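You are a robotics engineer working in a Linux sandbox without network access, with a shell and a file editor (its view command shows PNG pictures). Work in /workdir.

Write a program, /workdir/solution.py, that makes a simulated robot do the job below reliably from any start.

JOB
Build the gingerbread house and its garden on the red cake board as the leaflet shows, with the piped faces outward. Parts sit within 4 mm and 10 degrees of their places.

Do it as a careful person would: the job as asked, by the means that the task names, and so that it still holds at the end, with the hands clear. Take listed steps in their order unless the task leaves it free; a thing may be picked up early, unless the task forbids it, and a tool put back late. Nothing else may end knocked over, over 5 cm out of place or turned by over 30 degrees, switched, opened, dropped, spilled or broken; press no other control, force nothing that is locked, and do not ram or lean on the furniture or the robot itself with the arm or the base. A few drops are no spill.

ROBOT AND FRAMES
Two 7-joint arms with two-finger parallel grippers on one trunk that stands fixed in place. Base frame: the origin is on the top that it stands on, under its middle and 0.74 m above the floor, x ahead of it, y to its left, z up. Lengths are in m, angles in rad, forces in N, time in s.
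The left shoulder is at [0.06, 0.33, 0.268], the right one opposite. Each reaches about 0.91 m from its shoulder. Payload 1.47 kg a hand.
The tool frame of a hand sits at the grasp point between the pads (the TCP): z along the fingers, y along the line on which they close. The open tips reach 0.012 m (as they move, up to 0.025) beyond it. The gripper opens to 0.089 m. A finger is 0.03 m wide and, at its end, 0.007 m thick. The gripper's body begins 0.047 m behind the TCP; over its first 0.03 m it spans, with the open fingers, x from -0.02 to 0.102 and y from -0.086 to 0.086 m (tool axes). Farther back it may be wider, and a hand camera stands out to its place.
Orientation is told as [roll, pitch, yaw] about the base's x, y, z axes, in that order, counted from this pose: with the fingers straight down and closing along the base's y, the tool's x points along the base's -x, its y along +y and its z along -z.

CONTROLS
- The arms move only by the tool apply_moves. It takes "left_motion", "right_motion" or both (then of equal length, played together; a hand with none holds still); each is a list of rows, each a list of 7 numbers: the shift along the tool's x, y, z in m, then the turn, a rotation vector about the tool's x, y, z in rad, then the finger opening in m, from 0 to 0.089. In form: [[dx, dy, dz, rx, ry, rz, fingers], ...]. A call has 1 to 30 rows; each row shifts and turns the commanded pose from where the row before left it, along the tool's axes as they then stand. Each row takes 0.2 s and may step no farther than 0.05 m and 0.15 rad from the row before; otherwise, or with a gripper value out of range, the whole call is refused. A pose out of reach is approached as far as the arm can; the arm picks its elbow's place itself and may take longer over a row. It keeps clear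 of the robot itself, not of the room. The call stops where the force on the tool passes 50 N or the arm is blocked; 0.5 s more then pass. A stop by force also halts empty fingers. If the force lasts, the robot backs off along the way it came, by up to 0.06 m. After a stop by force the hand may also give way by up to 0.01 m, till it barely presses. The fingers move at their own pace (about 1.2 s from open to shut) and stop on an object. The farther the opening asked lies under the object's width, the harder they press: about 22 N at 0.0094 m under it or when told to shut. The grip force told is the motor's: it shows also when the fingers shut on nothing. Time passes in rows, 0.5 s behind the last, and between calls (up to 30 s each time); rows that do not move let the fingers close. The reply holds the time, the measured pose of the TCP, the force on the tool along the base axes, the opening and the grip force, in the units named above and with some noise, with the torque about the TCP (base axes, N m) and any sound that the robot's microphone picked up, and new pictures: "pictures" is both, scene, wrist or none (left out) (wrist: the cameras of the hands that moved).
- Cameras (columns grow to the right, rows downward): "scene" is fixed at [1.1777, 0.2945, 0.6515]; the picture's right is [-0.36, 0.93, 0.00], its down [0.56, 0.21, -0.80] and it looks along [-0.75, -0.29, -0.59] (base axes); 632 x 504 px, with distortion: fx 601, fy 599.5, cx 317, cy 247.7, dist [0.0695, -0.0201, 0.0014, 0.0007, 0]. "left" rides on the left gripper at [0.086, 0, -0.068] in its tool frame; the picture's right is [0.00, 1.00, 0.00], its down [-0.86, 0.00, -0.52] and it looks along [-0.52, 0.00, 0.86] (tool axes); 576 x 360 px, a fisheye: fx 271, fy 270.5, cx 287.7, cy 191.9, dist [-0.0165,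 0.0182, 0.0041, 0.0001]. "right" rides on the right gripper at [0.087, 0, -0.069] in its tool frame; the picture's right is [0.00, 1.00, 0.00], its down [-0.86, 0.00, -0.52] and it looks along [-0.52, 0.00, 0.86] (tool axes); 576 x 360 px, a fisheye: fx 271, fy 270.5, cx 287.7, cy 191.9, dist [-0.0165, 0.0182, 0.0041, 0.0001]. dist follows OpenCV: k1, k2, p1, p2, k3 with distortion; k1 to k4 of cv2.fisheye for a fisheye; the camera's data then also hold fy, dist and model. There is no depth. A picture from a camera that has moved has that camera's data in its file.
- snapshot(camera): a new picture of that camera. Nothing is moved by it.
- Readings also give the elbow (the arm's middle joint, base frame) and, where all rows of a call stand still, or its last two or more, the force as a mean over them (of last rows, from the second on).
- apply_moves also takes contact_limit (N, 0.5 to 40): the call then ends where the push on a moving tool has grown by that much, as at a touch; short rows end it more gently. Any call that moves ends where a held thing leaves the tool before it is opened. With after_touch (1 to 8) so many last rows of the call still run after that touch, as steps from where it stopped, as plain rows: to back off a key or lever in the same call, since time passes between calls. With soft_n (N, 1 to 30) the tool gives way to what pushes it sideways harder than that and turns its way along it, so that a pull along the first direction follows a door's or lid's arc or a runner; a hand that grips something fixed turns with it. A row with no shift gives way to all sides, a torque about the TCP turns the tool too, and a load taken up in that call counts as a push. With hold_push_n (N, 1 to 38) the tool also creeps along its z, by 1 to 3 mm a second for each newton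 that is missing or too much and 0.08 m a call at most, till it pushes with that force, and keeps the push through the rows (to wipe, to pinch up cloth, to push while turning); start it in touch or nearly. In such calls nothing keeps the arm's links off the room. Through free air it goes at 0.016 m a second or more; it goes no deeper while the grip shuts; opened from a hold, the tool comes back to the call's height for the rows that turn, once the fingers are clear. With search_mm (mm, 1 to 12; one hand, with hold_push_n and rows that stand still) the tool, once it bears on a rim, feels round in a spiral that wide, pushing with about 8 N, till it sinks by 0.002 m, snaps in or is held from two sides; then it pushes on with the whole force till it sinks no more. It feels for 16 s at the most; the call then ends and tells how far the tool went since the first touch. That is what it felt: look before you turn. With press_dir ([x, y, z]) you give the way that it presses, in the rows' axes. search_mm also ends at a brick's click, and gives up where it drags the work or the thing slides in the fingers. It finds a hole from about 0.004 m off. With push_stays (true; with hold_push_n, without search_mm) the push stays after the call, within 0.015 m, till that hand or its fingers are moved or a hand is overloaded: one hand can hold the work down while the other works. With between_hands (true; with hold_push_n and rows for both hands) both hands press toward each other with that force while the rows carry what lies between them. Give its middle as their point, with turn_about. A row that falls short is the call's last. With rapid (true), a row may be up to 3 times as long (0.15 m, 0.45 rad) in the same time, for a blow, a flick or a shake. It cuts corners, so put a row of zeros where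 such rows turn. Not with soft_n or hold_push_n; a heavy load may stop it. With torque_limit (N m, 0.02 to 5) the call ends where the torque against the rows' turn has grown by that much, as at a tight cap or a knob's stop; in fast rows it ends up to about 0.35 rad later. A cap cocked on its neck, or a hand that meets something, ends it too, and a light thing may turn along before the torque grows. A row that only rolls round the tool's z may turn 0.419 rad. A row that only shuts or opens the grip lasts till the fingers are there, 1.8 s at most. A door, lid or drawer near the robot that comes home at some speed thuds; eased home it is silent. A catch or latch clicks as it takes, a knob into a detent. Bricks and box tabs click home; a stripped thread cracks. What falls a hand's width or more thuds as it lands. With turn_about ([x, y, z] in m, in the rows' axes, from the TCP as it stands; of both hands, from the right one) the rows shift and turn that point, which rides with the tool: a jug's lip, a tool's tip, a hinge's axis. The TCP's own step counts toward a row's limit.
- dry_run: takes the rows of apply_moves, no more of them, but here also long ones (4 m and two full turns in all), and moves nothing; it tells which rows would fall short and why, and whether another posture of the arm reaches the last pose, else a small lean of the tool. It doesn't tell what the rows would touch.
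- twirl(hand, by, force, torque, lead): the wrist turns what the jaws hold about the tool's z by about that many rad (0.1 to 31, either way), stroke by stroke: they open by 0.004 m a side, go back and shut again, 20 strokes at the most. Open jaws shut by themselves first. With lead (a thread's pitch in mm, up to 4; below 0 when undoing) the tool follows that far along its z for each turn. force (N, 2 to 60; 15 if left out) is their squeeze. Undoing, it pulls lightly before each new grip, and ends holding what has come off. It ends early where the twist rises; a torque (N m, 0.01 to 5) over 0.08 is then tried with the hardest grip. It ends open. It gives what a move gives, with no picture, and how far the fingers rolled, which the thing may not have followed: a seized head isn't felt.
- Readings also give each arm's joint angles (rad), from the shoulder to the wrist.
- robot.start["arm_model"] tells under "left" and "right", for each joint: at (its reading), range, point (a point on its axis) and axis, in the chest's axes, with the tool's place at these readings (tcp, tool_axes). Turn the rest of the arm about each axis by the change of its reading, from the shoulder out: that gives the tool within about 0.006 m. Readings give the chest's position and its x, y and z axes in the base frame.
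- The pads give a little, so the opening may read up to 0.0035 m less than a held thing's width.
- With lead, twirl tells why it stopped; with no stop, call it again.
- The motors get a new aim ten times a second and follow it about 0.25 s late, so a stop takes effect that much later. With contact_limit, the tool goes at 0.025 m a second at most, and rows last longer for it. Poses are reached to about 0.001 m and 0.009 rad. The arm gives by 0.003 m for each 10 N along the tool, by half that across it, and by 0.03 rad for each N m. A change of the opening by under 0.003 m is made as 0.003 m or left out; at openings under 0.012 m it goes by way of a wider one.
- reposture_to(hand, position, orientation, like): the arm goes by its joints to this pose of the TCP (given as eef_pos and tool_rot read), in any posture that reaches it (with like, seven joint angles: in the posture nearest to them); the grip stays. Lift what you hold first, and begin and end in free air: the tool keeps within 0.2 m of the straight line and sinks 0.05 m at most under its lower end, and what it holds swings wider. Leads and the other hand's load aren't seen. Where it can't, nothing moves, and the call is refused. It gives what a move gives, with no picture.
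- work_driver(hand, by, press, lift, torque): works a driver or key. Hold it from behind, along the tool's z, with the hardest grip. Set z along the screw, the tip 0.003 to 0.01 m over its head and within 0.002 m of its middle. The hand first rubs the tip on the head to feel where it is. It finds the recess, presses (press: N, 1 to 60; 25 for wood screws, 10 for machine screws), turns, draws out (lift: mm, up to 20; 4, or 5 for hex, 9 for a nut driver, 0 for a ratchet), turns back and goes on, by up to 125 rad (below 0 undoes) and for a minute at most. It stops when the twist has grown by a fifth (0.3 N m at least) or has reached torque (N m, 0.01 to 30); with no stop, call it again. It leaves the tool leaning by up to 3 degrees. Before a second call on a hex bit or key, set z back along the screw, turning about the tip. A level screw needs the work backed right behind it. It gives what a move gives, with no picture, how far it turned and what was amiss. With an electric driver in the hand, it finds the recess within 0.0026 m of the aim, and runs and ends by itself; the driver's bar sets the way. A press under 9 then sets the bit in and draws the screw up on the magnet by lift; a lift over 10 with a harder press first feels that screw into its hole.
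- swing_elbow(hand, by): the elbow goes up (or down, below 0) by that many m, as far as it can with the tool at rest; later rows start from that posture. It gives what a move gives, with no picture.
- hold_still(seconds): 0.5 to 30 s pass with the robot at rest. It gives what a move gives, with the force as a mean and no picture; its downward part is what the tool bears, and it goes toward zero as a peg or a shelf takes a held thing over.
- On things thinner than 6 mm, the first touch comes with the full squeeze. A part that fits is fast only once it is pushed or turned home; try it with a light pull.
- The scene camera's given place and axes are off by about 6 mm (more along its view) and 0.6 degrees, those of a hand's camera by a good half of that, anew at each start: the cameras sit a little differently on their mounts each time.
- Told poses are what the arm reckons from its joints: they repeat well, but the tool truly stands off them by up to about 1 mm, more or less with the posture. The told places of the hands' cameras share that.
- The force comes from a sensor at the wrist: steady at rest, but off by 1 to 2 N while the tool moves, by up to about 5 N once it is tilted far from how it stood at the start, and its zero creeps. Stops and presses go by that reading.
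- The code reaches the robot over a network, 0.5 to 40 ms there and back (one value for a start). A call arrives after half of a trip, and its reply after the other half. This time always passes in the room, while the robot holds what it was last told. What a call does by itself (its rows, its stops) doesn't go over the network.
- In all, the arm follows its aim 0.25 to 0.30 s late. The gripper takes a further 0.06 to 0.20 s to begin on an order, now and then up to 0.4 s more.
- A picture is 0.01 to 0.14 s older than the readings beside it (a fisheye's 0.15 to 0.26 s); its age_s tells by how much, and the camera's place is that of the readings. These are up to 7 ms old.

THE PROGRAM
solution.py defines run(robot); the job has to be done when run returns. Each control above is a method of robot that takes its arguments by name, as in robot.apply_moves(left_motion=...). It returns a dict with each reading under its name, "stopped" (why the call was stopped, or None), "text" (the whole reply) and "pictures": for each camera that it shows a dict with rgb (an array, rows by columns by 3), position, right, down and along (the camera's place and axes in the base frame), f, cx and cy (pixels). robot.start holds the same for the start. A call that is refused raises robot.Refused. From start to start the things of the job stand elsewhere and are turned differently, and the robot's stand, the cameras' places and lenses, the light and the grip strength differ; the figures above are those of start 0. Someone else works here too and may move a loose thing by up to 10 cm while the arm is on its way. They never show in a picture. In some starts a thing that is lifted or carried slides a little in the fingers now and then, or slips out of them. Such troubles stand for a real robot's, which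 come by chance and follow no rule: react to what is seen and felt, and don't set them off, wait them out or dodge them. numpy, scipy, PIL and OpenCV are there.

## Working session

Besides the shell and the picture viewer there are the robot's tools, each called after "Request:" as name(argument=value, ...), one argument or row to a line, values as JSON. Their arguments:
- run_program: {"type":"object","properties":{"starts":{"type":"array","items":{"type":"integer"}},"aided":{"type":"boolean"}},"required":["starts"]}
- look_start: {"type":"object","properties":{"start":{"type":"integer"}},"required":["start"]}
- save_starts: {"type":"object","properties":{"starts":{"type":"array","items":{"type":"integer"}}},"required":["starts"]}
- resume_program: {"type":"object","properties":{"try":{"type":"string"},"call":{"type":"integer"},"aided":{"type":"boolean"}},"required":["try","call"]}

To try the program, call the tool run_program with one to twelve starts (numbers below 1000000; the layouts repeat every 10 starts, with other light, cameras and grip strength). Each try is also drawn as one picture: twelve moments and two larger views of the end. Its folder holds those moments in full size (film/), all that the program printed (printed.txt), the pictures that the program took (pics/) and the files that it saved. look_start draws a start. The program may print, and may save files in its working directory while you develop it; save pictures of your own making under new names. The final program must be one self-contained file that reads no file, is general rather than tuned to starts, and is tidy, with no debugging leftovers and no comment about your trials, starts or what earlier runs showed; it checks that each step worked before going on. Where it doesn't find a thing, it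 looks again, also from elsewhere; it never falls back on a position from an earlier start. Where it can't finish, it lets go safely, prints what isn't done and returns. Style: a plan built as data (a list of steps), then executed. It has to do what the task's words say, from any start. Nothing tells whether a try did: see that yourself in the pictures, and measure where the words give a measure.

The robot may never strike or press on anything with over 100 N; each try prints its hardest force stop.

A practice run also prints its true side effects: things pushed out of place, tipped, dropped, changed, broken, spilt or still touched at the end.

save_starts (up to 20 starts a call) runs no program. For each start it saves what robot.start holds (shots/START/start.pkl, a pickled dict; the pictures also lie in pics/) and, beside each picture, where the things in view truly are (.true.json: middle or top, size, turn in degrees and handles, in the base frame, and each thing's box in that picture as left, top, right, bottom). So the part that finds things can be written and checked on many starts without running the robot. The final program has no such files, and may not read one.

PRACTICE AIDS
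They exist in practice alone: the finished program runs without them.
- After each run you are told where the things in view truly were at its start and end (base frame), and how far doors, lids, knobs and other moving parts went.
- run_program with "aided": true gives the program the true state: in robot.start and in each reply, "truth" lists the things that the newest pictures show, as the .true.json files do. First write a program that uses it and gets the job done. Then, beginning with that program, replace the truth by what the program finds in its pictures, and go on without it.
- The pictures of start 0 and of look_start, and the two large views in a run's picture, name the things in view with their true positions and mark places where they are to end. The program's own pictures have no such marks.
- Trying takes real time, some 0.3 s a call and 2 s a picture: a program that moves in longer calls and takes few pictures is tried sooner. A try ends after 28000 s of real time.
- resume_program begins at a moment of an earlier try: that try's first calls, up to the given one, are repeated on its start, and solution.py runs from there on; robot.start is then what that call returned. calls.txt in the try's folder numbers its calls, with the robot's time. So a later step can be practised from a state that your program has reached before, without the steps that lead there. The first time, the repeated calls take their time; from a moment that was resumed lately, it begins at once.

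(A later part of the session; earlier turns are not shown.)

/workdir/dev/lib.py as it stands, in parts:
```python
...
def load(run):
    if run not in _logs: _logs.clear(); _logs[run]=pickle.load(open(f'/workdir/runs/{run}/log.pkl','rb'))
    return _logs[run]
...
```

```bash
cd /workdir; ./lg 024_start50 "STEP left forked" "PLACED left forked" | cut -c1-200 | head -28; cd dev; cat > pin2.py <<'E'
import pickle,glob,sys,numpy as np,collections
R=[]
for d in sorted(glob.glob('../runs/0[12]*_*')):
    try: start,log=pickle.load(open(d+'/log.pkl','rb'))
    except Exception as e: continue
    prev={};t0=0
    L=[(c,a,r) for c,a,r in log if not isinstance(r,str) and 'time_s' in r]
    for k,(c,a,r) in enumerate(L):
        for h in ('left','right'):
            m=a.get(h+'_motion')
            if c=='apply_moves' and m and not a.get('pictures'):
                o=m[-1][6]*1000
                if len(m)==1 and 5.0<o<8.3 and abs(prev.get(h,0)-o)>1e-6 and k+1<len(L):
                    R.append((d[8:],k,prev.get(h,0),L[k-1][2][h+'_width']*1000,o,r[h+'_width']*1000,r[h+'_grip_force'],L[k+1][2][h+'_grip_force'],r['time_s']-t0))
                prev[h]=o
        t0=r['time_s']
    del log,L
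pickle.dump(R,open('pin2.pkl','wb'))
print(len(R))
print(sorted(collections.Counter((round(x[8],1),x[7]>8) for x in R).items()))
for x in R:
    if x[7]>8 or x[8]>1.15: print(x[0],x[1],np.round(x[2:],2))
E
python3 pin2.py
```

```text
[195 386.8] STEP left forked tree
[196 386.8] move left [ 0. 0. 62.7 180. 0. 0. ] [0. 0. 0. 0. 0. 0.]
[197 393.6] l 19 [-305.2 -23.7 175.5] F [-0.4 0.8 -0.4] w 20.8 0.1 
[199 397.6] l 13 c3 [-304.9 -24.2 114.5] F [-0.1 0.6 0. ] w 20.8 0.0 
[200 398.3] fit 0.3 s [-0.1 -0.3 0.2] [-0.2 -0. -0. ] [ 0.2 -0.1 -0.2] [-1.2 0.1 -0.3 -0.1 -0.1 -1. ] | white:0.00/0,0.89/492,0.91/607 forke:0.79/92,0.89/76,0.97/58
[201 401.4] l 10 c3 [-305.7 -23.7 71.5] F [-0.4 0.5 0. ] w 20.8 0.1 
[202 402.3] l 1 [-305.7 -23.7 71.4] F [-0.2 0.6 0. ] w 12.7 0.1 
[203 403.0] l 1 [-305.7 -23.7 71.5] F [-0.1 0.5 0. ] w 12.7 0.0 
[204 404.0] l 1 [-305.7 -23.7 71.4] F [-0.1 0.6 0.1] w 7.5 0.1 
[205 404.7] l 1 [-305.7 -23.7 71.5] F [-0.1 0.4 0.2] w 7.5 0.1 
[206 405.6] l 1 [-305.7 -23.7 71.4] F [-0.3 0.3 -0.1] w 12.7 0.0 
[207 406.3] l 1 [-305.7 -23.7 71.4] F [-0.3 0.6 0.1] w 12.7 0.1 
[208 407.3] l 1 [-305.7 -23.8 71.4] F [-0.4 0.5 0.1] w 7.5 0.1 
[209 408.0] l 1 [-305.7 -23.8 71.4] F [-0.3 0.4 0. ] w 7.5 0.2 
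[210 408.9] l 1 [-305.7 -23.8 71.3] F [-0.2 0.6 0.1] w 12.7 0.0 
[211 409.6] l 1 [-305.8 -23.7 71.3] F [ 0.1 0.6 -0.1] w 12.7 0.1 
[212 410.6] l 1 [-305. -23.7 71.6] F [ 0.2 -1.4 -0.1] w 7.3 16.2 
[213 411.3] l 1 [-305.5 -23.7 71.6] F [ 0.4 -1.6 -0.1] w 7.3 16.4 
[214 412.4] l 1 [-305.6 -23.6 71.6] F [-0.4 0.5 -0.2] w 12.5 0.1 
[215 413.1] l 1 [-305.6 -23.7 71.6] F [-0.3 0.6 -0.2] w 12.5 0.0 
[216 413.9] l 1 [-305.5 -23.7 71.6] F [-0.2 0.5 -0.2] w 12.5 0.0 
[217 414.8] l 1 [-304.9 -24.2 71.5] F [-0.5 0.3 -0.2] w 7.3 0.1 
[218 415.5] l 1 [-304.9 -24.2 71.6] F [-0.2 0.4 0. ] w 7.3 0.0 
[219 416.4] l 1 [-305. -24.2 71.5] F [-0.3 0.3 -0.1] w 13.3 0.1 
[220 417.2] l 1 [-305. -24.2 71.5] F [-0.1 0.4 0. ] w 13.3 0.0 
[221 418.1] l 1 [-305. -24.2 71.5] F [-0.3 0.4 0. ] w 7.3 1.4 
[222 418.8] l 1 [-305. -24.2 71.5] F [-0.4 0.4 -0.2] w 7.3 0.4 
[223 420.0] l 1 [-305. -24.2 71.5] F [-0.3 0.6 -0.1] w 12.7 0.0 
2353
[((0.9, False), 666), ((0.9, True), 39), ((1.0, False), 718), ((1.0, True), 27), ((1.1, False), 169), ((1.1, True), 16), ((1.2, False), 375), ((1.2, True), 47), ((1.3, False), 133), ((1.3, True), 30), ((1.4, False), 93), ((1.4, True), 24), ((1.5, False), 6), ((1.6, False), 4), ((1.6, True), 1), ((1.7, False), 1), ((1.9, False), 1), ((2.2, False), 1), ((2.6, False), 1), ((2.8, False), 1)]
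012_start2 56 [15.  14.8  7.   8.2  0.1 26.3  1.1]
012_start2 64 [15.  14.8  7.6  8.2  0.1 11.8  0.9]
012_start2 69 [9.  8.2 5.5 5.9 0.  0.  1.2]
012_start2 98 [15.  14.8  7.   8.2  0.  27.1  0.9]
012_start2 106 [15.  14.8  7.6  8.2  0.2 12.1  0.9]
012_start2 111 [9.  8.2 5.5 5.9 0.1 0.1 1.2]
012_start2 140 [15.  14.8  7.   8.2  0.  26.5  0.9]
012_start2 148 [15.  14.8  7.6  8.2  0.1 11.6  1.2]
012_start2 153 [9.  8.2 5.5 5.9 0.  0.1 1.3]
012_start2 190 [15.  14.8  7.6  8.2  0.  10.8  0.9]
012_start2 195 [9.  8.2 5.5 5.9 0.1 0.  1.3]
012_start2 224 [15.  14.8  7.   8.2  0.1 26.2  1.1]
012_start2 232 [15.  14.8  7.6  8.2  0.1 26.1  1.1]
012_start2 237 [9.  8.2 5.5 5.9 0.1 0.  1.2]
012_start2 266 [15.  14.8  7.   8.2  0.2 26.6  1.1]
012_start2 274 [15.  14.8  7.6  8.2  0.  26.6  0.9]
012_start2 279 [9.  8.2 5.5 5.9 0.1 0.1 1.2]
012_start5 55 [15.  14.9  7.   7.9  0.  26.1  0.9]
012_start5 63 [15.  14.9  7.6  7.9  0.  24.5  0.9]
012_start5 68 [9.  7.9 5.5 6.5 0.7 0.7 1.2]
012_start5 97 [15.  14.9  7.   7.9  0.1 25.6  0.9]
012_start5 105 [15.  14.9  7.6  7.9  0.  12.2  1.1]
012_start5 110 [9.  7.9 5.5 6.5 1.1 1.4 1.2]
012_start5 139 [15.  14.9  7.   7.9  0.  25.4  0.9]
012_start5 147 [15.  14.9  7.6  7.9  0.  11.9  1.1]
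012_start5 152 [9.  7.9 5.5 6.5 0.2 1.  1.3]
012_start5 181 [15.  14.9  7.   7.9  0.1 25.4  0.9]
012_start5 189 [15.  14.9  7.6  7.9  0.1 22.7  1.1]
012_start5 194 [9.  7.9 5.5 6.5 0.7 0.3 1.2]
012_start5 223 [15.  14.9  7.   7.9  0.1 25.9  1.2]
012_start5 231 [15.  14.9  7.6  7.9  0.1 25.2  0.9]
012_start5 236 [9.  7.9 5.5 6.5 2.9 2.9 1.2]
012_start5 265 [15.  14.9  7.   7.9  0.  23.9  0.9]
012_start5 273 [15.  14.9  7.6  7.9  0.  20.5  0.9]
012_start5 278 [9.  7.9 5.5 6.5 0.7 1.4 1.2]
016_start0 46 [14.  14.   6.4  6.9  1.4 18.9  1.2]
016_start0 50 [14.  14.   6.1  6.9  1.2 18.8  1. ]
016_start0 57 [16.  15.6  6.1  6.4  2.4  0.1  1.2]
016_start0 60 [20.  20.5  6.2  6.9  0.1  0.   1.2]
016_start0 64 [9.3 9.7 6.1 7.1 0.  0.1 1.4]
016_start0 68 [ 9.3  8.7  6.1  6.9  1.5 19.2  1.3]
016_start0 73 [ 9.8  9.9  6.6  6.4  1.6 18.8  1.4]
016_start0 96 [14.  14.   6.4  6.9  0.5 18.7  1. ]
016_start0 100 [14.  14.   6.1  6.9  1.  18.8  1.2]
016_start0 114 [9.3 9.2 6.1 6.9 0.1 0.1 1.4]
016_start0 118 [ 9.3  9.2  6.1  6.4  1.6 19.   1.3]
016_start0 123 [ 9.8  9.9  6.6  6.4  1.4 19.1  1.4]
016_start0 146 [14.  14.5  6.4  6.9  0.2 18.2  1.2]
016_start0 150 [14.  14.   6.1  6.4  1.1 19.   1.2]
016_start0 157 [16.  15.6  6.1  7.1  0.2  0.   1.2]
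016_start0 164 [9.3 9.2 6.1 6.9 1.3 0.  1.4]
016_start0 168 [ 9.3  9.2  6.1  6.9  0.6 18.1  1.3]
016_start0 173 [ 9.8  9.9  6.6  6.4  2.4 19.   1.3]
016_start0 196 [14.  14.   6.4  6.9  0.4 18.2  1. ]
016_start0 200 [14.  14.   6.1  6.4  0.7 18.8  1. ]
016_start0 210 [20.  20.   6.2  6.9  1.3  0.1  1.2]
016_start0 214 [9.3 9.2 6.1 6.4 1.5 0.1 1.3]
016_start0 218 [ 9.3  9.2  6.1  6.9  0.  18.1  1.4]
016_start0 223 [ 9.8  9.9  6.6  6.9  1.1 18.8  1.3]
016_start0 250 [14.  14.   6.1  6.4  0.7 18.6  1.2]
016_start0 254 [12.2 12.   6.1  6.4  1.6  0.2  1.4]
016_start0 260 [20.  20.   6.2  6.9  0.6  0.2  1.2]
016_start0 264 [9.3 9.2 6.1 6.9 1.3 0.1 1.3]
016_start0 268 [ 9.3  9.2  6.1  6.4  1.9 19.4  1.4]
016_start0 273 [9.8 9.9 6.6 7.1 0.1 7.4 1.3]
016_start0 304 [14.  14.   6.4  6.9  2.  18.4  1. ]
016_start0 308 [14.  14.   6.1  6.9  1.8 17.9  1. ]
016_start0 318 [20.  19.6  6.2  6.9  2.6  0.   1.2]
016_start0 322 [9.3 9.2 6.1 6.9 1.8 0.1 1.4]
016_start0 326 [ 9.3  9.7  6.1  6.9  2.9 19.2  1.3]
016_start0 331 [ 9.8  9.9  6.6  6.9  1.7 18.5  1.3]
016_start0 354 [14.  14.   6.4  6.9  1.7 18.5  1.2]
016_start0 358 [14.  14.   6.1  6.9  1.8 18.6  1. ]
016_start0 365 [16.  15.6  6.1  6.9  2.4  0.1  1.2]
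016_start0 368 [20.  19.6  6.2  7.1  0.   0.   1.2]
016_start0 372 [9.3 9.2 6.1 6.9 1.2 0.1 1.4]
016_start0 376 [ 9.3  9.7  6.1  6.9  0.8 18.   1.3]
016_start0 381 [ 9.8  9.9  6.6  6.9  1.9 18.6  1.4]
016_start0 404 [14.  13.1  6.4  6.9  0.2 17.7  1.2]
016_start0 408 [14.  14.   6.1  6.9  2.   7.3  1.2]
016_start0 415 [16.  15.6  6.1  6.9  2.3  0.   1.2]
016_start0 418 [20.  19.6  6.2  6.9  2.4  0.   1.2]
016_start0 422 [9.3 9.2 6.1 6.9 1.5 0.1 1.3]
016_start0 426 [9.3 9.7 6.1 6.9 2.3 8.3 1.4]
016_start0 431 [ 9.8  9.9  6.6  6.9  1.1 18.2  1.3]
016_start0 454 [14.  13.6  6.4  7.1  0.  19.3  1. ]
016_start0 458 [14.  14.   6.1  6.9  1.3 18.4  1. ]
016_start0 462 [12.2 12.   6.1  6.9  1.3  0.   1.2]
016_start0 465 [16.  15.6  6.1  6.9  2.6  0.1  1.2]
016_start0 468 [20.  19.6  6.2  6.9  0.1  0.   1.2]
016_start0 472 [9.3 9.9 6.1 6.9 1.  0.  1.4]
016_start0 476 [ 9.3  9.7  6.1  6.9  0.5 17.6  1.3]
016_start0 481 [ 9.8  9.9  6.6  6.9  1.4 18.8  1.4]
016_start0 508 [14.  14.   6.1  6.9  1.  18.3  1.2]
016_start0 512 [12.2 12.   6.1  6.9  2.1  0.   1.2]
016_start0 522 [9.3 9.2 6.1 6.9 0.2 0.2 1.3]
016_start0 526 [9.3 9.7 6.1 6.9 0.2 7.5 1.4]
016_start0 531 [9.8 9.9 6.6 7.6 0.1 6.9 1.4]
016_start2 47 [14.  14.   6.4  6.2  1.1 25.5  1.1]
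016_start2 51 [14.  14.   6.1  5.9  0.  26.   0.9]
016_start2 58 [16.  16.   6.1  5.9  0.1  0.   1.2]
016_start2 65 [9.3 9.  6.1 5.9 1.5 0.1 1.2]
016_start2 69 [ 9.3  8.6  6.1  5.5  1.7 27.1  1.2]
016_start2 74 [ 9.8 10.1  6.6  5.9  0.  21.9  1.2]
016_start2 97 [14.  14.   6.4  5.9  0.1 26.4  1.1]
016_start2 101 [14.  14.   6.1  5.9  0.   9.9  1.1]
016_start2 115 [9.3 9.4 6.1 6.2 0.1 0.1 1.2]
016_start2 119 [ 9.3  9.   6.1  5.9  0.2 26.4  1.2]
016_start2 124 [ 9.8 10.1  6.6  6.2  0.  16.   1.2]
016_start2 147 [14.  14.   6.4  5.9  0.  26.5  1.1]
016_start2 151 [14.  14.   6.1  5.9  0.1 10.3  0.9]
016_start2 165 [9.3 9.  6.1 5.5 1.1 0.  1.2]
016_start2 169 [ 9.3  9.7  6.1  5.5  2.1 26.5  1.2]
016_start2 174 [ 9.8 10.1  6.6  5.9  0.  24.9  1.2]
016_start2 197 [14.  14.   6.4  5.9  0.1 24.3  1.4]
016_start2 201 [14.  14.   6.1  5.9  0.  27.2  0.9]
016_start2 211 [20.  19.9  6.2  5.9  0.1  0.1  1.2]
016_start2 215 [9.3 9.  6.1 5.5 1.3 0.1 1.3]
016_start2 219 [ 9.3 10.1  6.1  5.9  0.5 26.8  1.2]
016_start2 224 [ 9.8 10.1  6.6  5.9  0.2  7.8  1.2]
016_start2 247 [14.  14.   6.4  5.9  0.  15.8  0.9]
016_start2 251 [14.  14.   6.1  5.9  0.1 26.4  0.9]
016_start2 265 [ 9.3 10.1  6.1  5.5  2.1  0.   1.2]
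016_start2 269 [ 9.3 10.1  6.1  5.9  1.  26.6  1.2]
016_start2 274 [ 9.8 10.1  6.6  7.4  0.1  7.5  1.3]
016_start2 305 [14.  13.7  6.4  7.   0.2 21.8  0.9]
016_start2 309 [14.  14.   6.1  6.2  1.  24.5  0.9]
016_start2 323 [9.3 9.7 6.1 5.9 0.7 0.  1.2]
016_start2 327 [ 9.3  9.4  6.1  6.6  0.1 13.2  1.3]
016_start2 332 [ 9.8 10.1  6.6  5.9  0.7 26.1  1.3]
016_start2 355 [14.  14.   6.4  5.9  0.3 10.3  0.9]
016_start2 359 [14.  14.   6.1  5.9  0.6 26.1  1. ]
016_start2 369 [20.  19.9  6.2  5.9  0.   0.1  1.2]
016_start2 373 [9.3 8.6 6.1 6.6 0.1 0.  1.2]
016_start2 377 [ 9.3  9.4  6.1  6.2  0.  26.3  1.2]
016_start2 382 [ 9.8 10.1  6.6  5.9  0.6 27.3  1.3]
016_start2 405 [14.  14.   6.4  5.9  0.1 26.7  0.9]
016_start2 409 [14.  14.   6.1  5.9  0.3 26.7  0.9]
016_start2 423 [9.3 8.6 6.1 6.6 0.  0.  1.2]
016_start2 427 [ 9.3  8.6  6.1  5.9  1.8 26.8  1.2]
016_start2 432 [ 9.8 10.1  6.6  6.2  0.1  0.6  1.2]
016_start2 455 [14.  14.   6.4  5.9  0.2 26.9  0.9]
016_start2 459 [14.  14.   6.1  5.9  0.1 26.5  0.9]
016_start2 469 [20.  19.9  6.2  5.9  0.2  0.1  1.2]
016_start2 473 [9.3 9.  6.1 5.9 0.8 0.1 1.2]
016_start2 477 [ 9.3 10.1  6.1  5.9  0.1  0.   1.3]
016_start2 482 [ 9.8 10.1  6.6  7.   0.1  9.1  1.2]
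016_start2 505 [14.  14.   6.4  5.9  0.1 26.6  1.2]
016_start2 509 [14.  14.   6.1  5.9  0.5 26.4  0.9]
016_start2 523 [9.3 8.6 6.1 6.6 0.1 0.1 1.2]
016_start2 527 [ 9.3  8.6  6.1  5.9  1.7 27.2  1.2]
016_start2 532 [ 9.8 10.1  6.6  6.2  0.2  8.2  1.2]
016_start5 46 [14.  13.9  6.4  6.7  1.2 23.7  0.9]
016_start5 50 [14.  13.9  6.1  6.7  2.1 24.   1. ]
016_start5 64 [9.3 9.6 6.1 6.5 3.1 0.1 1.2]
016_start5 68 [ 9.3  8.9  6.1  6.7  2.1 24.6  1.2]
016_start5 73 [ 9.8 10.   6.6  6.7  1.5 24.4  1.3]
016_start5 96 [14.  13.9  6.4  6.5  0.7 24.5  1.1]
016_start5 100 [14.  13.9  6.1  6.5  1.8 24.6  0.9]
016_start5 114 [9.3 8.9 6.1 6.5 2.4 0.  1.2]
016_start5 118 [ 9.3  8.4  6.1  6.5  2.3 25.7  1.2]
016_start5 123 [ 9.8 10.   6.6  7.6  0.1 27.3  1.2]
016_start5 146 [14.  13.9  6.4  6.5  1.8 25.   0.9]
016_start5 150 [14.  13.9  6.1  6.5  1.  25.   1. ]
016_start5 164 [9.3 8.4 6.1 6.5 2.5 0.1 1.3]
016_start5 168 [ 9.3  8.9  6.1  6.5  2.5 25.8  1.3]
016_start5 173 [ 9.8 10.   6.6  6.5  1.2 24.7  1.2]
016_start5 196 [14.  13.9  6.4  6.5  0.8 25.3  1.2]
016_start5 200 [14.  13.9  6.1  6.5  1.2 25.1  1.1]
016_start5 214 [9.3 8.4 6.1 6.5 2.2 0.  1.2]
016_start5 218 [ 9.3  8.4  6.1  6.5  0.7 24.9  1.2]
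016_start5 223 [ 9.8 10.   6.6  6.5  0.5  9.5  1.2]
016_start5 246 [14.  13.9  6.4  6.5  0.8 25.1  1.1]
016_start5 250 [14.  13.9  6.1  6.5  0.6 24.8  0.9]
016_start5 264 [9.3 8.4 6.1 6.5 2.6 0.1 1.2]
016_start5 268 [ 9.3  9.2  6.1  6.5  1.7 25.4  1.2]
016_start5 273 [ 9.8 10.   6.6  6.5  1.  24.7  1.2]
016_start5 304 [14.  13.9  6.4  6.5  1.1 25.   1.1]
016_start5 308 [14.  13.9  6.1  6.   0.5 25.7  0.9]
016_start5 322 [9.3 8.9 6.1 6.  0.4 0.1 1.2]
016_start5 326 [ 9.3  8.4  6.1  6.7  0.  26.7  1.2]
016_start5 331 [ 9.8 10.   6.6  6.   0.8 26.7  1.3]
016_start5 354 [14.  13.9  6.4  6.   0.2 26.8  1.1]
016_start5 358 [14.  13.9  6.1  6.   0.  25.8  0.9]
016_start5 372 [9.3 8.4 6.1 6.  1.6 0.  1.2]
016_start5 376 [ 9.3  8.4  6.1  6.   1.6 26.8  1.2]
016_start5 381 [ 9.8 10.   6.6  6.   0.9 26.5  1.2]
016_start5 404 [14.  13.9  6.4  6.   0.1 26.7  0.9]
016_start5 408 [14.  13.9  6.1  6.   0.5 26.6  1.2]
016_start5 418 [20.  19.9  6.2  6.   0.1  0.1  1.2]
016_start5 422 [9.3 8.4 6.1 6.7 0.1 0.2 1.3]
016_start5 426 [ 9.3  9.2  6.1  6.   0.2 27.   1.2]
016_start5 431 [ 9.8 10.   6.6  6.   0.2 26.8  1.2]
016_start5 454 [14.  13.9  6.4  6.   0.2 26.4  0.9]
016_start5 458 [14.  13.9  6.1  6.   0.1 26.6  0.9]
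016_start5 468 [20.  19.9  6.2  6.   0.   0.   1.4]
016_start5 472 [ 9.3 10.   6.1  6.   0.1  0.   1.5]
016_start5 476 [9.3 8.9 6.1 6.  0.5 9.5 1.2]
016_start5 481 [ 9.8 10.   6.6  7.6  0.  22.4  1.2]
016_start5 504 [14.  13.9  6.4  6.   0.5 26.7  0.9]
016_start5 508 [14.  13.9  6.1  6.   0.5 26.6  0.9]
016_start5 512 [12.2 12.   6.1  6.   0.3  0.1  1.2]
016_start5 518 [20.  19.9  6.2  6.   0.1  0.2  1.2]
016_start5 522 [ 9.3 10.   6.1  6.   2.   0.   1.3]
016_start5 526 [ 9.3  9.2  6.1  6.7  0.1 26.9  1.2]
016_start5 531 [ 9.8 10.   6.6  6.5  0.1 21.   1.2]
016_start7 44 [14.  13.6  6.4  7.2  0.3 21.   1.2]
016_start7 48 [14.  14.   6.1  6.8  1.4 24.4  1. ]
016_start7 52 [12.2 12.   6.1  6.4  1.   0.1  1.2]
016_start7 58 [20.  19.6  6.2  6.4  1.8  0.1  1.2]
016_start7 62 [9.3 8.4 6.1 6.4 1.9 0.1 1.3]
016_start7 66 [ 9.3  8.8  6.1  6.4  2.1 25.7  1.4]
016_start7 71 [ 9.8 10.   6.6  6.4  1.1 26.   1.3]
016_start7 94 [14.  14.   6.4  6.4  1.1 24.8  1. ]
016_start7 98 [14.  14.   6.1  6.4  0.6 25.   1. ]
016_start7 102 [12.2 12.   6.1  6.4  0.5  0.1  1.2]
016_start7 108 [20.  19.6  6.2  7.2  0.1  0.   1.2]
016_start7 112 [ 9.3 10.   6.1  6.4  0.1  0.   1.4]
016_start7 116 [ 9.3  8.8  6.1  6.   1.9 26.3  1.4]
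016_start7 121 [ 9.8 10.   6.6  6.4  0.1 25.6  1.4]
016_start7 144 [14.  14.   6.4  6.4  0.2  9.8  1. ]
016_start7 148 [14.  14.   6.1  6.4  1.  26.   1. ]
016_start7 155 [16.  16.   6.1  6.4  0.1  0.1  1.2]
016_start7 162 [9.3 9.6 6.1 6.  1.2 0.2 1.4]
016_start7 166 [ 9.3 10.   6.1  6.4  0.3 24.7  1.4]
016_start7 171 [ 9.8 10.   6.6  6.4  0.4 25.4  1.3]
016_start7 194 [14.  14.   6.4  6.4  0.7 25.3  1. ]
016_start7 198 [14.  14.   6.1  6.4  0.3 25.9  1. ]
016_start7 205 [16.  16.   6.1  6.4  0.   0.   1.2]
016_start7 208 [20.  20.4  6.2  6.8  0.1  0.   1.2]
016_start7 212 [9.3 9.6 6.1 6.  1.3 0.1 1.4]
016_start7 216 [ 9.3  8.4  6.1  6.8  0.1 10.6  1.3]
016_start7 221 [ 9.8 10.   6.6  6.4  0.8 25.3  1.3]
016_start7 244 [14.  14.   6.4  6.4  0.2 25.4  1.2]
016_start7 248 [14.  14.   6.1  6.4  1.1 25.7  1. ]
016_start7 255 [16.  16.   6.1  6.4  0.   0.   1.2]
016_start7 258 [20.  20.4  6.2  6.8  0.1  0.   1.2]
016_start7 262 [9.3 9.6 6.1 6.  1.7 0.  1.3]
016_start7 266 [ 9.3  9.6  6.1  6.   1.1 27.6  1.3]
016_start7 271 [ 9.8 10.   6.6  6.   0.6 25.9  1.4]
016_start7 302 [14.  13.6  6.4  7.2  0.2 21.5  1. ]
016_start7 306 [14.  14.   6.1  6.8  2.4 23.8  1. ]
016_start7 313 [16.  15.6  6.1  7.2  0.1  0.2  1.6]
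016_start7 316 [20.  20.   6.2  6.8  1.3  0.   1.2]
016_start7 320 [9.3 9.2 6.1 6.8 0.1 0.  1.3]
016_start7 324 [ 9.3  9.6  6.1  6.8  0.1 26.9  1.4]
016_start7 329 [ 9.8 10.   6.6  7.6  0.1  8.3  1.4]
016_start7 352 [14.  14.   6.4  6.4  0.7 25.2  1.4]
016_start7 356 [14.  14.   6.1  6.4  0.8 24.9  1. ]
016_start7 366 [20.  19.6  6.2  6.4  2.1  0.   1.2]
016_start7 370 [ 9.3 10.   6.1  6.4  1.2  0.1  1.3]
016_start7 374 [ 9.3  8.8  6.1  6.4  1.5 25.3  1.3]
< truncated lines 283-574 >
....2 ]
020_start27 604 [12.71 12.7   5.9   6.7   3.3   0.    1.4 ]
020_start27 606 [13.87 13.5   5.9   6.7   3.    0.    1.2 ]
020_start27 621 [11.39 11.5   5.9   6.7   3.7   0.    1.2 ]
020_start27 626 [13.94 13.5   5.6   6.7  23.    0.1   1.2 ]
020_start34 52 [13.53 13.9   6.5   6.7   2.5   0.1   1.2 ]
020_start34 91 [11.35 10.8   6.2   6.7   2.8   0.1   1.2 ]
020_start34 95 [12.28 12.    6.2   6.7   3.1   0.1   1.2 ]
020_start34 119 [13.57 13.9   6.2   7.2   3.2   0.1   1.2 ]
020_start34 136 [12.09 12.    6.2   7.2   3.3   0.2   1.2 ]
020_start34 169 [11.26 10.8   5.9   7.2   2.9   0.    1.2 ]
020_start34 173 [11.97 12.    5.9   7.2   3.3   0.    1.4 ]
020_start34 188 [13.65 13.9   5.9   7.2   2.8   0.1   1.2 ]
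020_start34 221 [13.63 13.9   5.6   7.2   3.7   0.    1.2 ]
020_start34 236 [11.62 12.    5.6   7.2   3.    0.    1.2 ]
020_start34 245 [13.66 13.9   5.6   7.2   3.4   0.    1.4 ]
020_start34 271 [12.63 12.7   5.6   7.2   3.2   0.1   1.2 ]
020_start34 284 [12.68 12.7   5.6   7.2   2.8   0.1   1.2 ]
020_start34 292 [11.98 12.    5.6   7.2   2.9   0.    1.2 ]
020_start34 314 [11.8 12.   6.5  7.2  2.8  0.1  1.3]
020_start34 331 [11.34 10.8   6.5   7.2   2.9   0.1   1.2 ]
020_start34 340 [13.26 12.7   6.2   7.2   2.8   0.1   1.2 ]
020_start34 344 [11.47 12.    6.2   7.2   3.2   0.    1.2 ]
020_start34 346 [13.14 12.7   6.2   7.2   3.    0.1   1.2 ]
020_start34 355 [12.79 12.7   6.2   7.2   2.8   0.1   1.2 ]
020_start34 405 [12.37 12.    6.2   7.2   3.4   0.    1.2 ]
020_start34 483 [12.02 12.    5.9   7.2   3.2   0.    1.2 ]
020_start34 489 [11.7 11.5  5.9  7.2  3.3  0.1  1.2]
020_start34 494 [12.71 12.7   5.6   7.2   3.6   0.1   1.2 ]
020_start34 498 [11.8 12.   5.6  7.2  3.3  0.1  1.2]
020_start34 500 [12.52 12.7   5.6   7.2   3.1   0.1   1.2 ]
020_start34 533 [13.48 13.7   5.6   7.2   3.3   0.1   1.2 ]
020_start34 546 [11.74 11.5   5.6   7.2   3.2   0.2   1.2 ]
020_start34 550 [11.27 10.8   5.6   7.2   2.8   0.1   1.2 ]
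020_start34 552 [13.06 12.7   5.6   7.2   3.4   0.    1.2 ]
020_start34 559 [13.12 12.7   5.6   7.2   2.8   0.    1.2 ]
020_start34 561 [13.8 13.7  5.6  7.2  3.2  0.1  1.2]
020_start34 563 [12.61 12.7   5.6   7.2   2.9   0.    1.2 ]
020_start34 591 [12.58 12.7   6.5   7.2   2.8   0.1   1.2 ]
020_start34 595 [12.71 12.7   6.5   6.7   2.9   0.1   1.2 ]
020_start34 604 [12.79 12.7   6.5   6.7   2.8   0.1   1.2 ]
020_start34 606 [12.16 12.    6.5   6.7   3.1   0.2   1.2 ]
020_start34 608 [13.8 13.9  6.5  6.7  3.   0.1  1.2]
020_start34 610 [12.58 12.7   6.5   6.7   2.8   0.    1.2 ]
020_start34 656 [13.13 12.7   6.2   7.2   3.    0.1   1.2 ]
020_start34 658 [12.73 12.7   6.2   7.2   3.2   0.    1.2 ]
020_start34 662 [11.26 10.8   6.2   7.2   3.3   0.1   1.2 ]
020_start34 671 [13.76 13.9   6.2   7.2   3.1   0.1   1.2 ]
020_start34 693 [11.75 12.    5.9   6.7   2.9   0.    1.2 ]
020_start34 695 [12.93 12.7   5.9   6.7   2.9   0.    1.2 ]
020_start34 697 [13.83 13.9   5.9   6.7   3.1   0.1   1.2 ]
020_start34 699 [13.99 13.9   5.9   6.7   2.9   0.1   1.2 ]
020_start34 701 [13.52 13.9   5.9   7.2   3.    0.    1.2 ]
020_start34 706 [13.6 13.9  5.9  6.7  3.3  0.1  1.2]
020_start34 710 [12.25 12.    5.9   6.7   3.    0.    1.2 ]
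020_start34 747 [12.46 12.7   5.9   6.7   3.    0.1   1.2 ]
020_start34 762 [13.9 13.9  5.9  7.2  3.   0.2  1.2]
020_start34 766 [12.25 12.    5.9   7.2   3.    0.1   1.2 ]
020_start34 775 [13.36 12.7   5.6   6.7   3.2   0.1   1.2 ]
020_start34 810 [11.8 12.   5.6  7.2  3.   0.   1.4]
020_start34 814 [13.91 13.9   5.6   7.2   3.    0.    1.2 ]
020_start34 825 [13.67 13.9   5.6   6.7   2.8   0.    1.2 ]
020_start34 836 [12.51 12.7   5.6   7.2   3.1   0.    1.2 ]
020_start34 842 [12.73 12.7   5.6   8.4   7.1   0.    1.9 ]
020_start34 855 [13.89 13.9   6.5   7.2   2.9   0.1   1.2 ]
020_start34 859 [12.94 12.7   6.5   7.2   2.9   0.1   1.2 ]
020_start34 874 [13.9 13.9  6.5  7.2  3.2  0.   1.2]
020_start34 883 [11.38 12.    6.2   7.2   2.6   0.    1.2 ]
020_start34 887 [13.97 13.7   6.2   7.2   3.3   0.    1.2 ]
020_start34 905 [12.51 12.7   6.2   7.2   2.7   0.1   1.2 ]
020_start34 918 [13.99 13.7   6.2   6.7   3.1   0.1   1.2 ]
020_start34 920 [13.98 13.7   6.2   6.7   3.6   0.    1.2 ]
020_start34 946 [12.52 12.7   6.2   7.2   3.6   0.1   1.2 ]
020_start34 948 [13.98 13.7   6.2   7.2   2.    0.    1.2 ]
020_start34 963 [13.73 13.9   5.9   7.2   2.9   0.2   1.2 ]
020_start34 976 [13.57 13.7   5.9   7.2   2.5   0.1   1.2 ]
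020_start34 978 [12.64 12.7   5.9   7.2   3.3   0.    1.2 ]
020_start34 1011 [12.69 12.7   5.9   7.2   3.5   0.1   1.2 ]
020_start34 1013 [11.85 11.5   5.9   7.2   2.8   0.1   1.2 ]
020_start34 1024 [12.42 12.7   5.9   7.2   2.7   0.2   1.2 ]
020_start34 1026 [12.51 12.7   5.9   7.2   2.7   0.1   1.2 ]
020_start34 1037 [11.23 10.8   5.6   7.2   3.1   0.1   1.2 ]
020_start34 1087 [13.21 12.7   5.6   6.7   3.4   0.1   1.2 ]
020_start34 1093 [12.73 12.7   5.6   6.7   3.3   0.    1.2 ]
020_start34 1108 [11.6 12.   5.6  7.2  3.5  0.1  1.2]
020_start37 52 [13.52 14.    6.5   6.6   3.4   0.1   1.2 ]
020_start37 104 [13.41 13.6   6.2   7.3   3.1   0.1   1.2 ]
020_start37 108 [12.97 12.9   6.2   7.3   2.7   0.    1.2 ]
020_start37 115 [13.49 13.6   6.2   7.3   3.5   0.1   1.2 ]
020_start37 121 [13.81 14.    6.2   7.3   3.    0.1   1.2 ]
020_start37 141 [13.38 12.9   5.9   7.3   3.    0.    1.4 ]
020_start37 147 [12.92 12.9   5.9   7.3   2.9   0.1   1.2 ]
020_start37 156 [12.54 12.9   5.9   7.3   2.8   0.    1.2 ]
020_start37 162 [13.83 13.6   5.9   7.3   2.7   0.    1.2 ]
020_start37 169 [13.15 12.9   5.9   7.3   3.6   0.1   1.2 ]
020_start37 184 [13.09 12.9   5.9   7.3   3.    0.1   1.2 ]
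020_start37 210 [12.59 12.9   5.9   7.3   2.5   0.    1.2 ]
020_start37 219 [11.67 11.9   5.6   7.3   3.3   0.    1.2 ]
020_start37 225 [11.95 11.5   5.6   7.3   3.4   0.    1.2 ]
020_start37 240 [11.69 11.9   5.6   7.3   3.    0.    1.2 ]
020_start37 245 [13.41 14.    5.6   7.3   3.1   0.    1.2 ]
020_start37 247 [13.42 14.    5.6   7.3   2.9   0.1   1.2 ]
020_start37 253 [11.5 11.5  5.6  7.3  3.5  0.   1.2]
020_start37 258 [13.18 12.9   5.6   7.3   3.1   0.    1.2 ]
020_start37 264 [13.84 14.    5.6   6.6   3.1   0.    1.2 ]
020_start37 361 [13.54 13.6   6.5   7.3   3.2   0.    1.2 ]
020_start37 370 [13.74 13.6   6.5   7.3   3.1   0.1   1.2 ]
020_start37 372 [11.44 11.5   6.5   7.3   3.7   0.    1.2 ]
020_start37 381 [13.95 13.6   6.2   7.3   3.1   0.    1.2 ]
020_start37 398 [13.94 13.6   6.2   7.3   2.9   0.    1.2 ]
020_start37 402 [13.38 12.9   6.2   7.3   3.1   0.1   1.2 ]
020_start37 407 [13.96 13.6   6.2   7.3   2.9   0.    1.2 ]
020_start37 437 [12.04 11.5   6.2   6.6   3.6   0.    1.2 ]
020_start37 439 [13.86 13.6   6.2   6.6   3.5   0.    1.2 ]
020_start37 452 [13.07 12.9   6.2   6.6   2.8   0.    1.2 ]
020_start37 454 [13.64 13.6   6.2   6.6   3.5   0.    1.2 ]
020_start37 459 [12.98 12.9   5.9   6.6   3.4   0.    1.2 ]
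020_start37 480 [12.59 12.9   5.9   6.6   2.8   0.1   1.2 ]
020_start37 485 [12.92 12.9   5.9   6.6   3.3   0.    1.2 ]
020_start37 511 [11.39 11.5   5.9   7.3   3.1   0.1   1.2 ]
020_start37 515 [11.94 11.5   5.9   6.6   3.4   0.1   1.2 ]
020_start37 517 [12.43 12.9   5.9   6.6   3.2   0.1   1.2 ]
020_start37 526 [13.6 13.6  5.9  7.3  3.1  0.   1.2]
020_start37 532 [12.91 12.9   5.9   7.3   3.5   0.1   1.2 ]
020_start37 537 [13.68 13.6   5.6   7.3   3.    0.    1.2 ]
020_start37 543 [12.42 12.9   5.6   7.3   3.3   0.    1.2 ]
020_start37 545 [12.66 12.9   5.6   7.3   3.9   0.2   1.3 ]
020_start37 567 [13.54 13.6   5.6   7.3   3.    0.    1.2 ]
020_start37 578 [12.12 11.5   5.6   6.6   2.9   0.    1.2 ]
020_start37 589 [12.66 12.9   5.6   7.3   3.3   0.1   1.2 ]
020_start37 608 [13.74 13.6   5.6   7.3   3.    0.1   1.4 ]
020_start37 637 [13.82 13.6   6.5   6.6   2.7   0.    1.2 ]
020_start37 639 [12.79 12.9   6.5   6.6   3.2   0.1   1.2 ]
020_start37 661 [13.53 13.6   6.2   6.6   3.6   0.    1.2 ]
020_start37 691 [13.59 13.6   6.2   7.3   2.9   0.    1.2 ]
020_start37 698 [13.47 13.6   6.2   7.3   2.9   0.1   1.2 ]
020_start37 724 [12.74 12.9   6.2   7.3   3.2   0.1   1.2 ]
020_start37 730 [11.33 10.9   6.2   7.3   3.3   0.    1.2 ]
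020_start37 735 [12.93 12.9   5.9   7.3   2.9   0.1   1.2 ]
020_start37 752 [13.5 14.   5.9  6.6  3.   0.   1.2]
020_start37 761 [13.21 12.9   5.9   7.3   2.8   0.    1.4 ]
020_start37 763 [11.52 11.9   5.9   7.3   3.2   0.    1.2 ]
020_start37 767 [13.24 12.9   5.9   7.3   2.7   0.1   1.2 ]
020_start37 782 [12.35 11.9   5.9   6.6   3.3   0.1   1.2 ]
020_start37 795 [11.05 10.9   5.9   6.6   2.7   0.    1.4 ]
020_start37 813 [11.48 11.9   5.6   6.6   3.5   0.2   1.2 ]
020_start37 821 [11.57 11.5   5.6   6.6   3.1   0.    1.2 ]
020_start37 830 [13.88 14.    5.6   6.6   3.1   0.    1.2 ]
020_start37 834 [11.89 11.9   5.6   6.6   2.7   0.1   1.2 ]
020_start37 839 [11.83 11.9   5.6   6.6   3.2   0.1   1.2 ]
020_start37 841 [13.62 14.    5.6   6.6   3.3   0.1   1.2 ]
020_start37 852 [11.4 11.5  5.6  7.3  3.7  0.1  1.2]
020_start37 878 [11.11 10.9   5.6   7.3   3.4   0.1   1.2 ]
020_start37 882 [12.99 12.9   5.6   6.6   3.3   0.    1.2 ]
020_start37 910 [13.62 13.6   6.5   7.3   2.9   0.1   1.2 ]
020_start37 932 [13.14 12.9   6.2   7.3   3.1   0.    1.2 ]
020_start37 940 [12.37 12.9   6.2   7.3   3.6   0.1   1.2 ]
020_start37 951 [13.34 12.9   6.2   7.3   2.8   0.    1.2 ]
020_start37 962 [13.41 13.6   6.2   7.3   3.3   0.2   1.2 ]
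020_start37 966 [13.71 13.6   6.2   6.6   3.    0.1   1.2 ]
020_start37 973 [13.74 13.6   6.2   6.6   2.9   0.    1.2 ]
020_start37 984 [12.71 12.9   6.2   7.3   3.    0.    1.4 ]
020_start37 999 [13.6 13.6  6.2  7.3  2.8  0.1  1.2]
020_start37 1012 [13.32 13.6   5.9   7.3   3.6   0.    1.2 ]
020_start37 1025 [13.88 13.6   5.9   7.3   3.2   0.    1.2 ]
020_start37 1036 [11.2 10.9  5.9  7.3  2.9  0.   1.2]
020_start37 1040 [13.3 12.9  5.9  7.3  3.   0.1  1.2]
020_start37 1062 [12.6 12.9  5.9  7.3  3.   0.1  1.2]
020_start37 1079 [12.37 12.9   5.9   7.3   3.    0.1   1.2 ]
020_start37 1092 [13.94 13.6   5.6   6.6   3.5   0.1   1.2 ]
020_start37 1094 [12.44 12.9   5.6   6.6   3.5   0.1   1.2 ]
020_start37 1107 [13.  12.9  5.6  7.3  3.6  0.   1.4]
020_start37 1109 [13.68 13.6   5.6   7.3   2.3   0.1   1.2 ]
020_start37 1133 [13.41 13.6   5.6   6.6   3.2   0.1   1.2 ]
020_start37 1157 [13.58 13.6   5.6   7.3   2.5   0.    1.2 ]
020_start43 82 [11.5 11.7  6.2  7.   3.6  0.1  1.2]
020_start43 182 [13.94 14.    5.9   7.    3.1   0.1   1.2 ]
020_start43 195 [13.29 12.9   5.9   6.6   2.9   0.2   1.2 ]
020_start43 201 [12.84 12.9   5.9   7.    3.3   0.1   1.3 ]
020_start43 225 [13.73 14.    5.6   7.    3.2   0.1   1.2 ]
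020_start43 238 [11.82 11.7   5.6   7.    3.2   0.1   1.3 ]
020_start43 258 [13.01 12.9   5.6   6.6   3.    0.1   1.2 ]
020_start43 314 [13.21 12.9   6.5   7.    3.3   0.    1.2 ]
020_start43 318 [11.14 10.9   6.5   7.    1.7   0.    1.4 ]
020_start43 385 [12.38 12.9   6.2   7.    2.7   0.    1.2 ]
020_start43 394 [13.28 12.9   6.2   6.6   3.3   0.    1.2 ]
020_start43 433 [11.61 11.7   5.9   7.    3.3   0.1   1.2 ]
020_start43 448 [13.98 14.    5.9   7.    2.6   0.1   1.3 ]
020_start43 452 [11.18 10.9   5.9   7.    3.6   0.1   1.3 ]
020_start43 535 [13.91 13.7   5.6   6.6   2.9   0.2   1.2 ]
020_start43 590 [12.39 12.1   6.5   7.    2.3   0.1   1.4 ]
020_start43 694 [11.41 12.1   5.9   6.6   3.3   0.1   1.2 ]
020_start43 702 [12.4 12.1  5.9  7.   3.3  0.   1.3]
020_start43 707 [12.75 12.9   5.9   6.6   2.8   0.    1.2 ]
020_start43 715 [12.81 12.9   5.9   7.    2.8   0.1   1.2 ]
020_start43 837 [12.76 12.9   5.6   6.6   2.8   0.1   1.3 ]
020_start43 1053 [13.49 13.7   5.9   6.6   3.3   0.    1.2 ]
020_start43 1083 [13.07 12.9   5.9   6.6   3.    0.1   1.2 ]
020_start43 1092 [11.08 10.9   5.6   6.6   2.9   0.    1.2 ]
020_start43 1144 [13.16 12.9   5.6   7.    2.9   0.    1.2 ]
021_start35 199 [13.  12.9  8.2  7.8  0.   0.   1.2]
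021_start35 237 [13.  12.9  7.2  8.1  0.1  0.   1.3]
021_start35 266 [13.  12.9  8.2  8.1  0.   0.   1.3]
021_start35 274 [13.  12.9  6.7  7.   2.9  2.5  1.4]
021_start35 301 [13.  12.9  7.2  7.8  0.1  0.1  1.3]
021_start35 309 [13.   12.6   6.64  7.    0.6   0.8   1.3 ]
021_start46 196 [13.  13.3  8.2  8.3  0.   0.   1.2]
021_start46 200 [13.  13.3  7.2  7.2  1.   2.   1.2]
021_start46 205 [13.  13.3  6.7  7.2  1.9  1.9  1.4]
021_start46 230 [13.  13.   8.2  7.9  0.2  0.   1.4]
021_start46 234 [13.  13.   7.2  7.9  0.3  0.1  1.2]
021_start46 238 [13.  13.   6.7  7.2  3.6  3.9  1.2]
021_start46 243 [13.   13.    6.64  7.2   1.9   2.    1.4 ]
021_start46 271 [13.  12.2  7.2  7.2  0.   0.1  1.2]
021_start46 275 [13.  13.3  6.7  7.2  0.6  1.3  1.2]
021_start46 279 [13.   13.    6.64  7.2   2.    2.3   1.2 ]
021_start46 303 [13.  13.   8.2  7.6  0.   0.1  1.2]
021_start46 307 [13.  12.2  7.2  7.2  0.4  0.5  1.4]
021_start46 311 [13.  13.3  6.7  7.2  2.6  1.6  1.2]
022_start34 232 [13.  13.2  8.2  8.9  0.   0.   1.2]
022_start34 236 [13.  12.7  7.2  7.6  0.2  0.1  1.4]
022_start34 244 [13.   13.2   6.64  7.2   1.9   1.7   1.2 ]
022_start34 271 [13.  12.7  7.2  7.6  0.   0.1  1.2]
022_start36 217 [13.   12.3   6.64  7.5   0.    0.4   1.2 ]
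022_start36 329 [13.  13.2  6.7  7.2  0.5  1.1  1.2]
022_start37 324 [13.   12.9   6.51  7.3   2.7   2.9   1.2 ]
022_start40 250 [13.   12.7   6.64  7.1   2.6   1.9   1.2 ]
022_start44 219 [13.   13.3   6.51  7.2   1.9   1.9   1.2 ]
022_start44 265 [13.   13.3   6.51  7.2  16.1  15.8   1.4 ]
022_start47 203 [13.  12.9  7.2  8.   0.   0.1  1.2]
022_start47 207 [13.  13.3  6.7  7.2  2.   1.2  1.2]
022_start47 310 [13.  13.3  6.7  7.2  1.8  1.2  1.2]
023_start37 307 [13.  12.9  8.2  7.7  0.1  0.1  1.2]
023_start41 210 [13.  12.5  7.2  7.2  0.1  0.2  1.2]
023_start41 218 [13.   12.9   6.64  7.2   1.9   2.    1.2 ]
023_start41 223 [13.   12.9   6.57  7.2   2.4   2.1   1.2 ]
023_start41 254 [13.  12.5  6.7  7.6  0.4  0.   1.2]
023_start41 339 [13.  12.5  6.7  7.2  0.5  0.4  1.2]
023_start41 343 [13.   13.3   6.64  7.2   1.6   0.8   1.2 ]
023_start42 199 [13.  12.9  7.2  8.2  0.   0.1  1.2]
023_start42 306 [13.  13.3  6.7  7.1  0.5  0.6  1.2]
024_start50 202 [13.  12.7  6.7  7.3 16.2 16.4  1. ]
024_start51 212 [13.   13.2   6.64  7.1   1.9   1.9   1.2 ]
024_start53 209 [13.   12.8   6.64  7.2   2.3   2.3   1.2 ]
024_start53 244 [13.   12.4   6.64  7.2   0.3   0.5   1.2 ]
024_start53 249 [13.   13.2   6.57  7.2   0.7   1.4   1.4 ]
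024_start53 254 [13.   13.2   6.51  7.2   1.3   2.1   1.2 ]
024_start53 281 [13.  13.2  7.2  8.   0.   0.   1.2]
024_start54 281 [13.   12.7   6.57  7.3   2.1   2.7   1.4 ]
024_start56 239 [13.  12.5  7.2  7.5  0.8  0.3  1.4]
024_start56 244 [13.  12.5  6.7  7.5  0.7  1.4  1.2]
024_start56 254 [13.   13.3   6.57  7.2   1.3   1.8   1.2 ]
024_start56 286 [13.  12.5  6.7  7.2  0.1  0.1  1.2]
024_start56 294 [13.   12.8   6.57  7.2   2.5   2.9   1.2 ]
024_start57 254 [13.  13.3  6.7  7.1  0.5  0.3  1.2]
024_start57 324 [13.  12.9  7.2  7.5  0.   0.   1.2]
024_start59 195 [13.  12.9  7.2  7.9  0.1  0.1  1.2]
```

```bash
cd /workdir; for r in runs/02[1-4]_*; do [ -f $r/log.txt ] && echo -n "$(basename $r): $(grep -o ' w [0-9.]* [0-9.]*' $r/log.txt | awk '$2<7.5 && $3>8 {print $3}' | sort -n | awk '{a[NR]=$1} END{print a[int(NR/2)]}')   "; done; echo; cd dev; python3 - <<'E'
import pickle,collections
R=pickle.load(open('pin2.pkl','rb'))
c=collections.defaultdict(lambda:[0,0,0])
for x in R:
    if x[0].startswith('020') or x[0].startswith('019'):
        k=(x[0],round(x[4],1)); c[k][0]+=1; c[k][1]+=x[6]>6; c[k][2]=max(c[k][2],x[6])
for k in sorted(c): print(k,c[k])
E
```

```text
021_start35: 25.4   021_start46: 24.8   022_start34: 11.1   022_start36: 24.8   022_start37: 25.0   022_start40: 12.5   022_start44: 18.0   022_start47: 9.9   023_start37: 24.6   023_start41: 20.1   023_start42: 10.5   023_start45: 24.6   023_start48: 26.0   023_start49: 25.7   024_start48: 25.9   024_start50: 19.7   024_start51: 11.5   024_start53: 25.5   024_start54: 25.5   024_start56: 11.8   024_start57: 21.9   024_start59: 20.8   
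('019_start0', 5.5) [22, 1, 19.0]
('019_start0', 6.1) [22, 2, 18.2]
('019_start0', 6.4) [44, 1, 14.6]
('019_start0', 6.5) [22, 0, 2.9]
('020_start27', 5.6) [31, 11, 24.7]
('020_start27', 5.9) [61, 1, 21.7]
('020_start27', 6.2) [90, 0, 4.0]
('020_start27', 6.5) [35, 1, 7.5]
('020_start34', 5.6) [119, 1, 7.1]
('020_start34', 5.9) [120, 0, 3.6]
('020_start34', 6.2) [120, 0, 3.8]
('020_start34', 6.5) [40, 0, 3.8]
('020_start37', 5.6) [120, 0, 3.9]
('020_start37', 5.9) [120, 0, 4.0]
('020_start37', 6.2) [120, 0, 4.1]
('020_start37', 6.5) [40, 0, 3.9]
('020_start43', 5.6) [120, 0, 4.0]
('020_start43', 5.9) [120, 0, 4.0]
('020_start43', 6.2) [120, 0, 4.0]
('020_start43', 6.5) [40, 0, 4.2]
```

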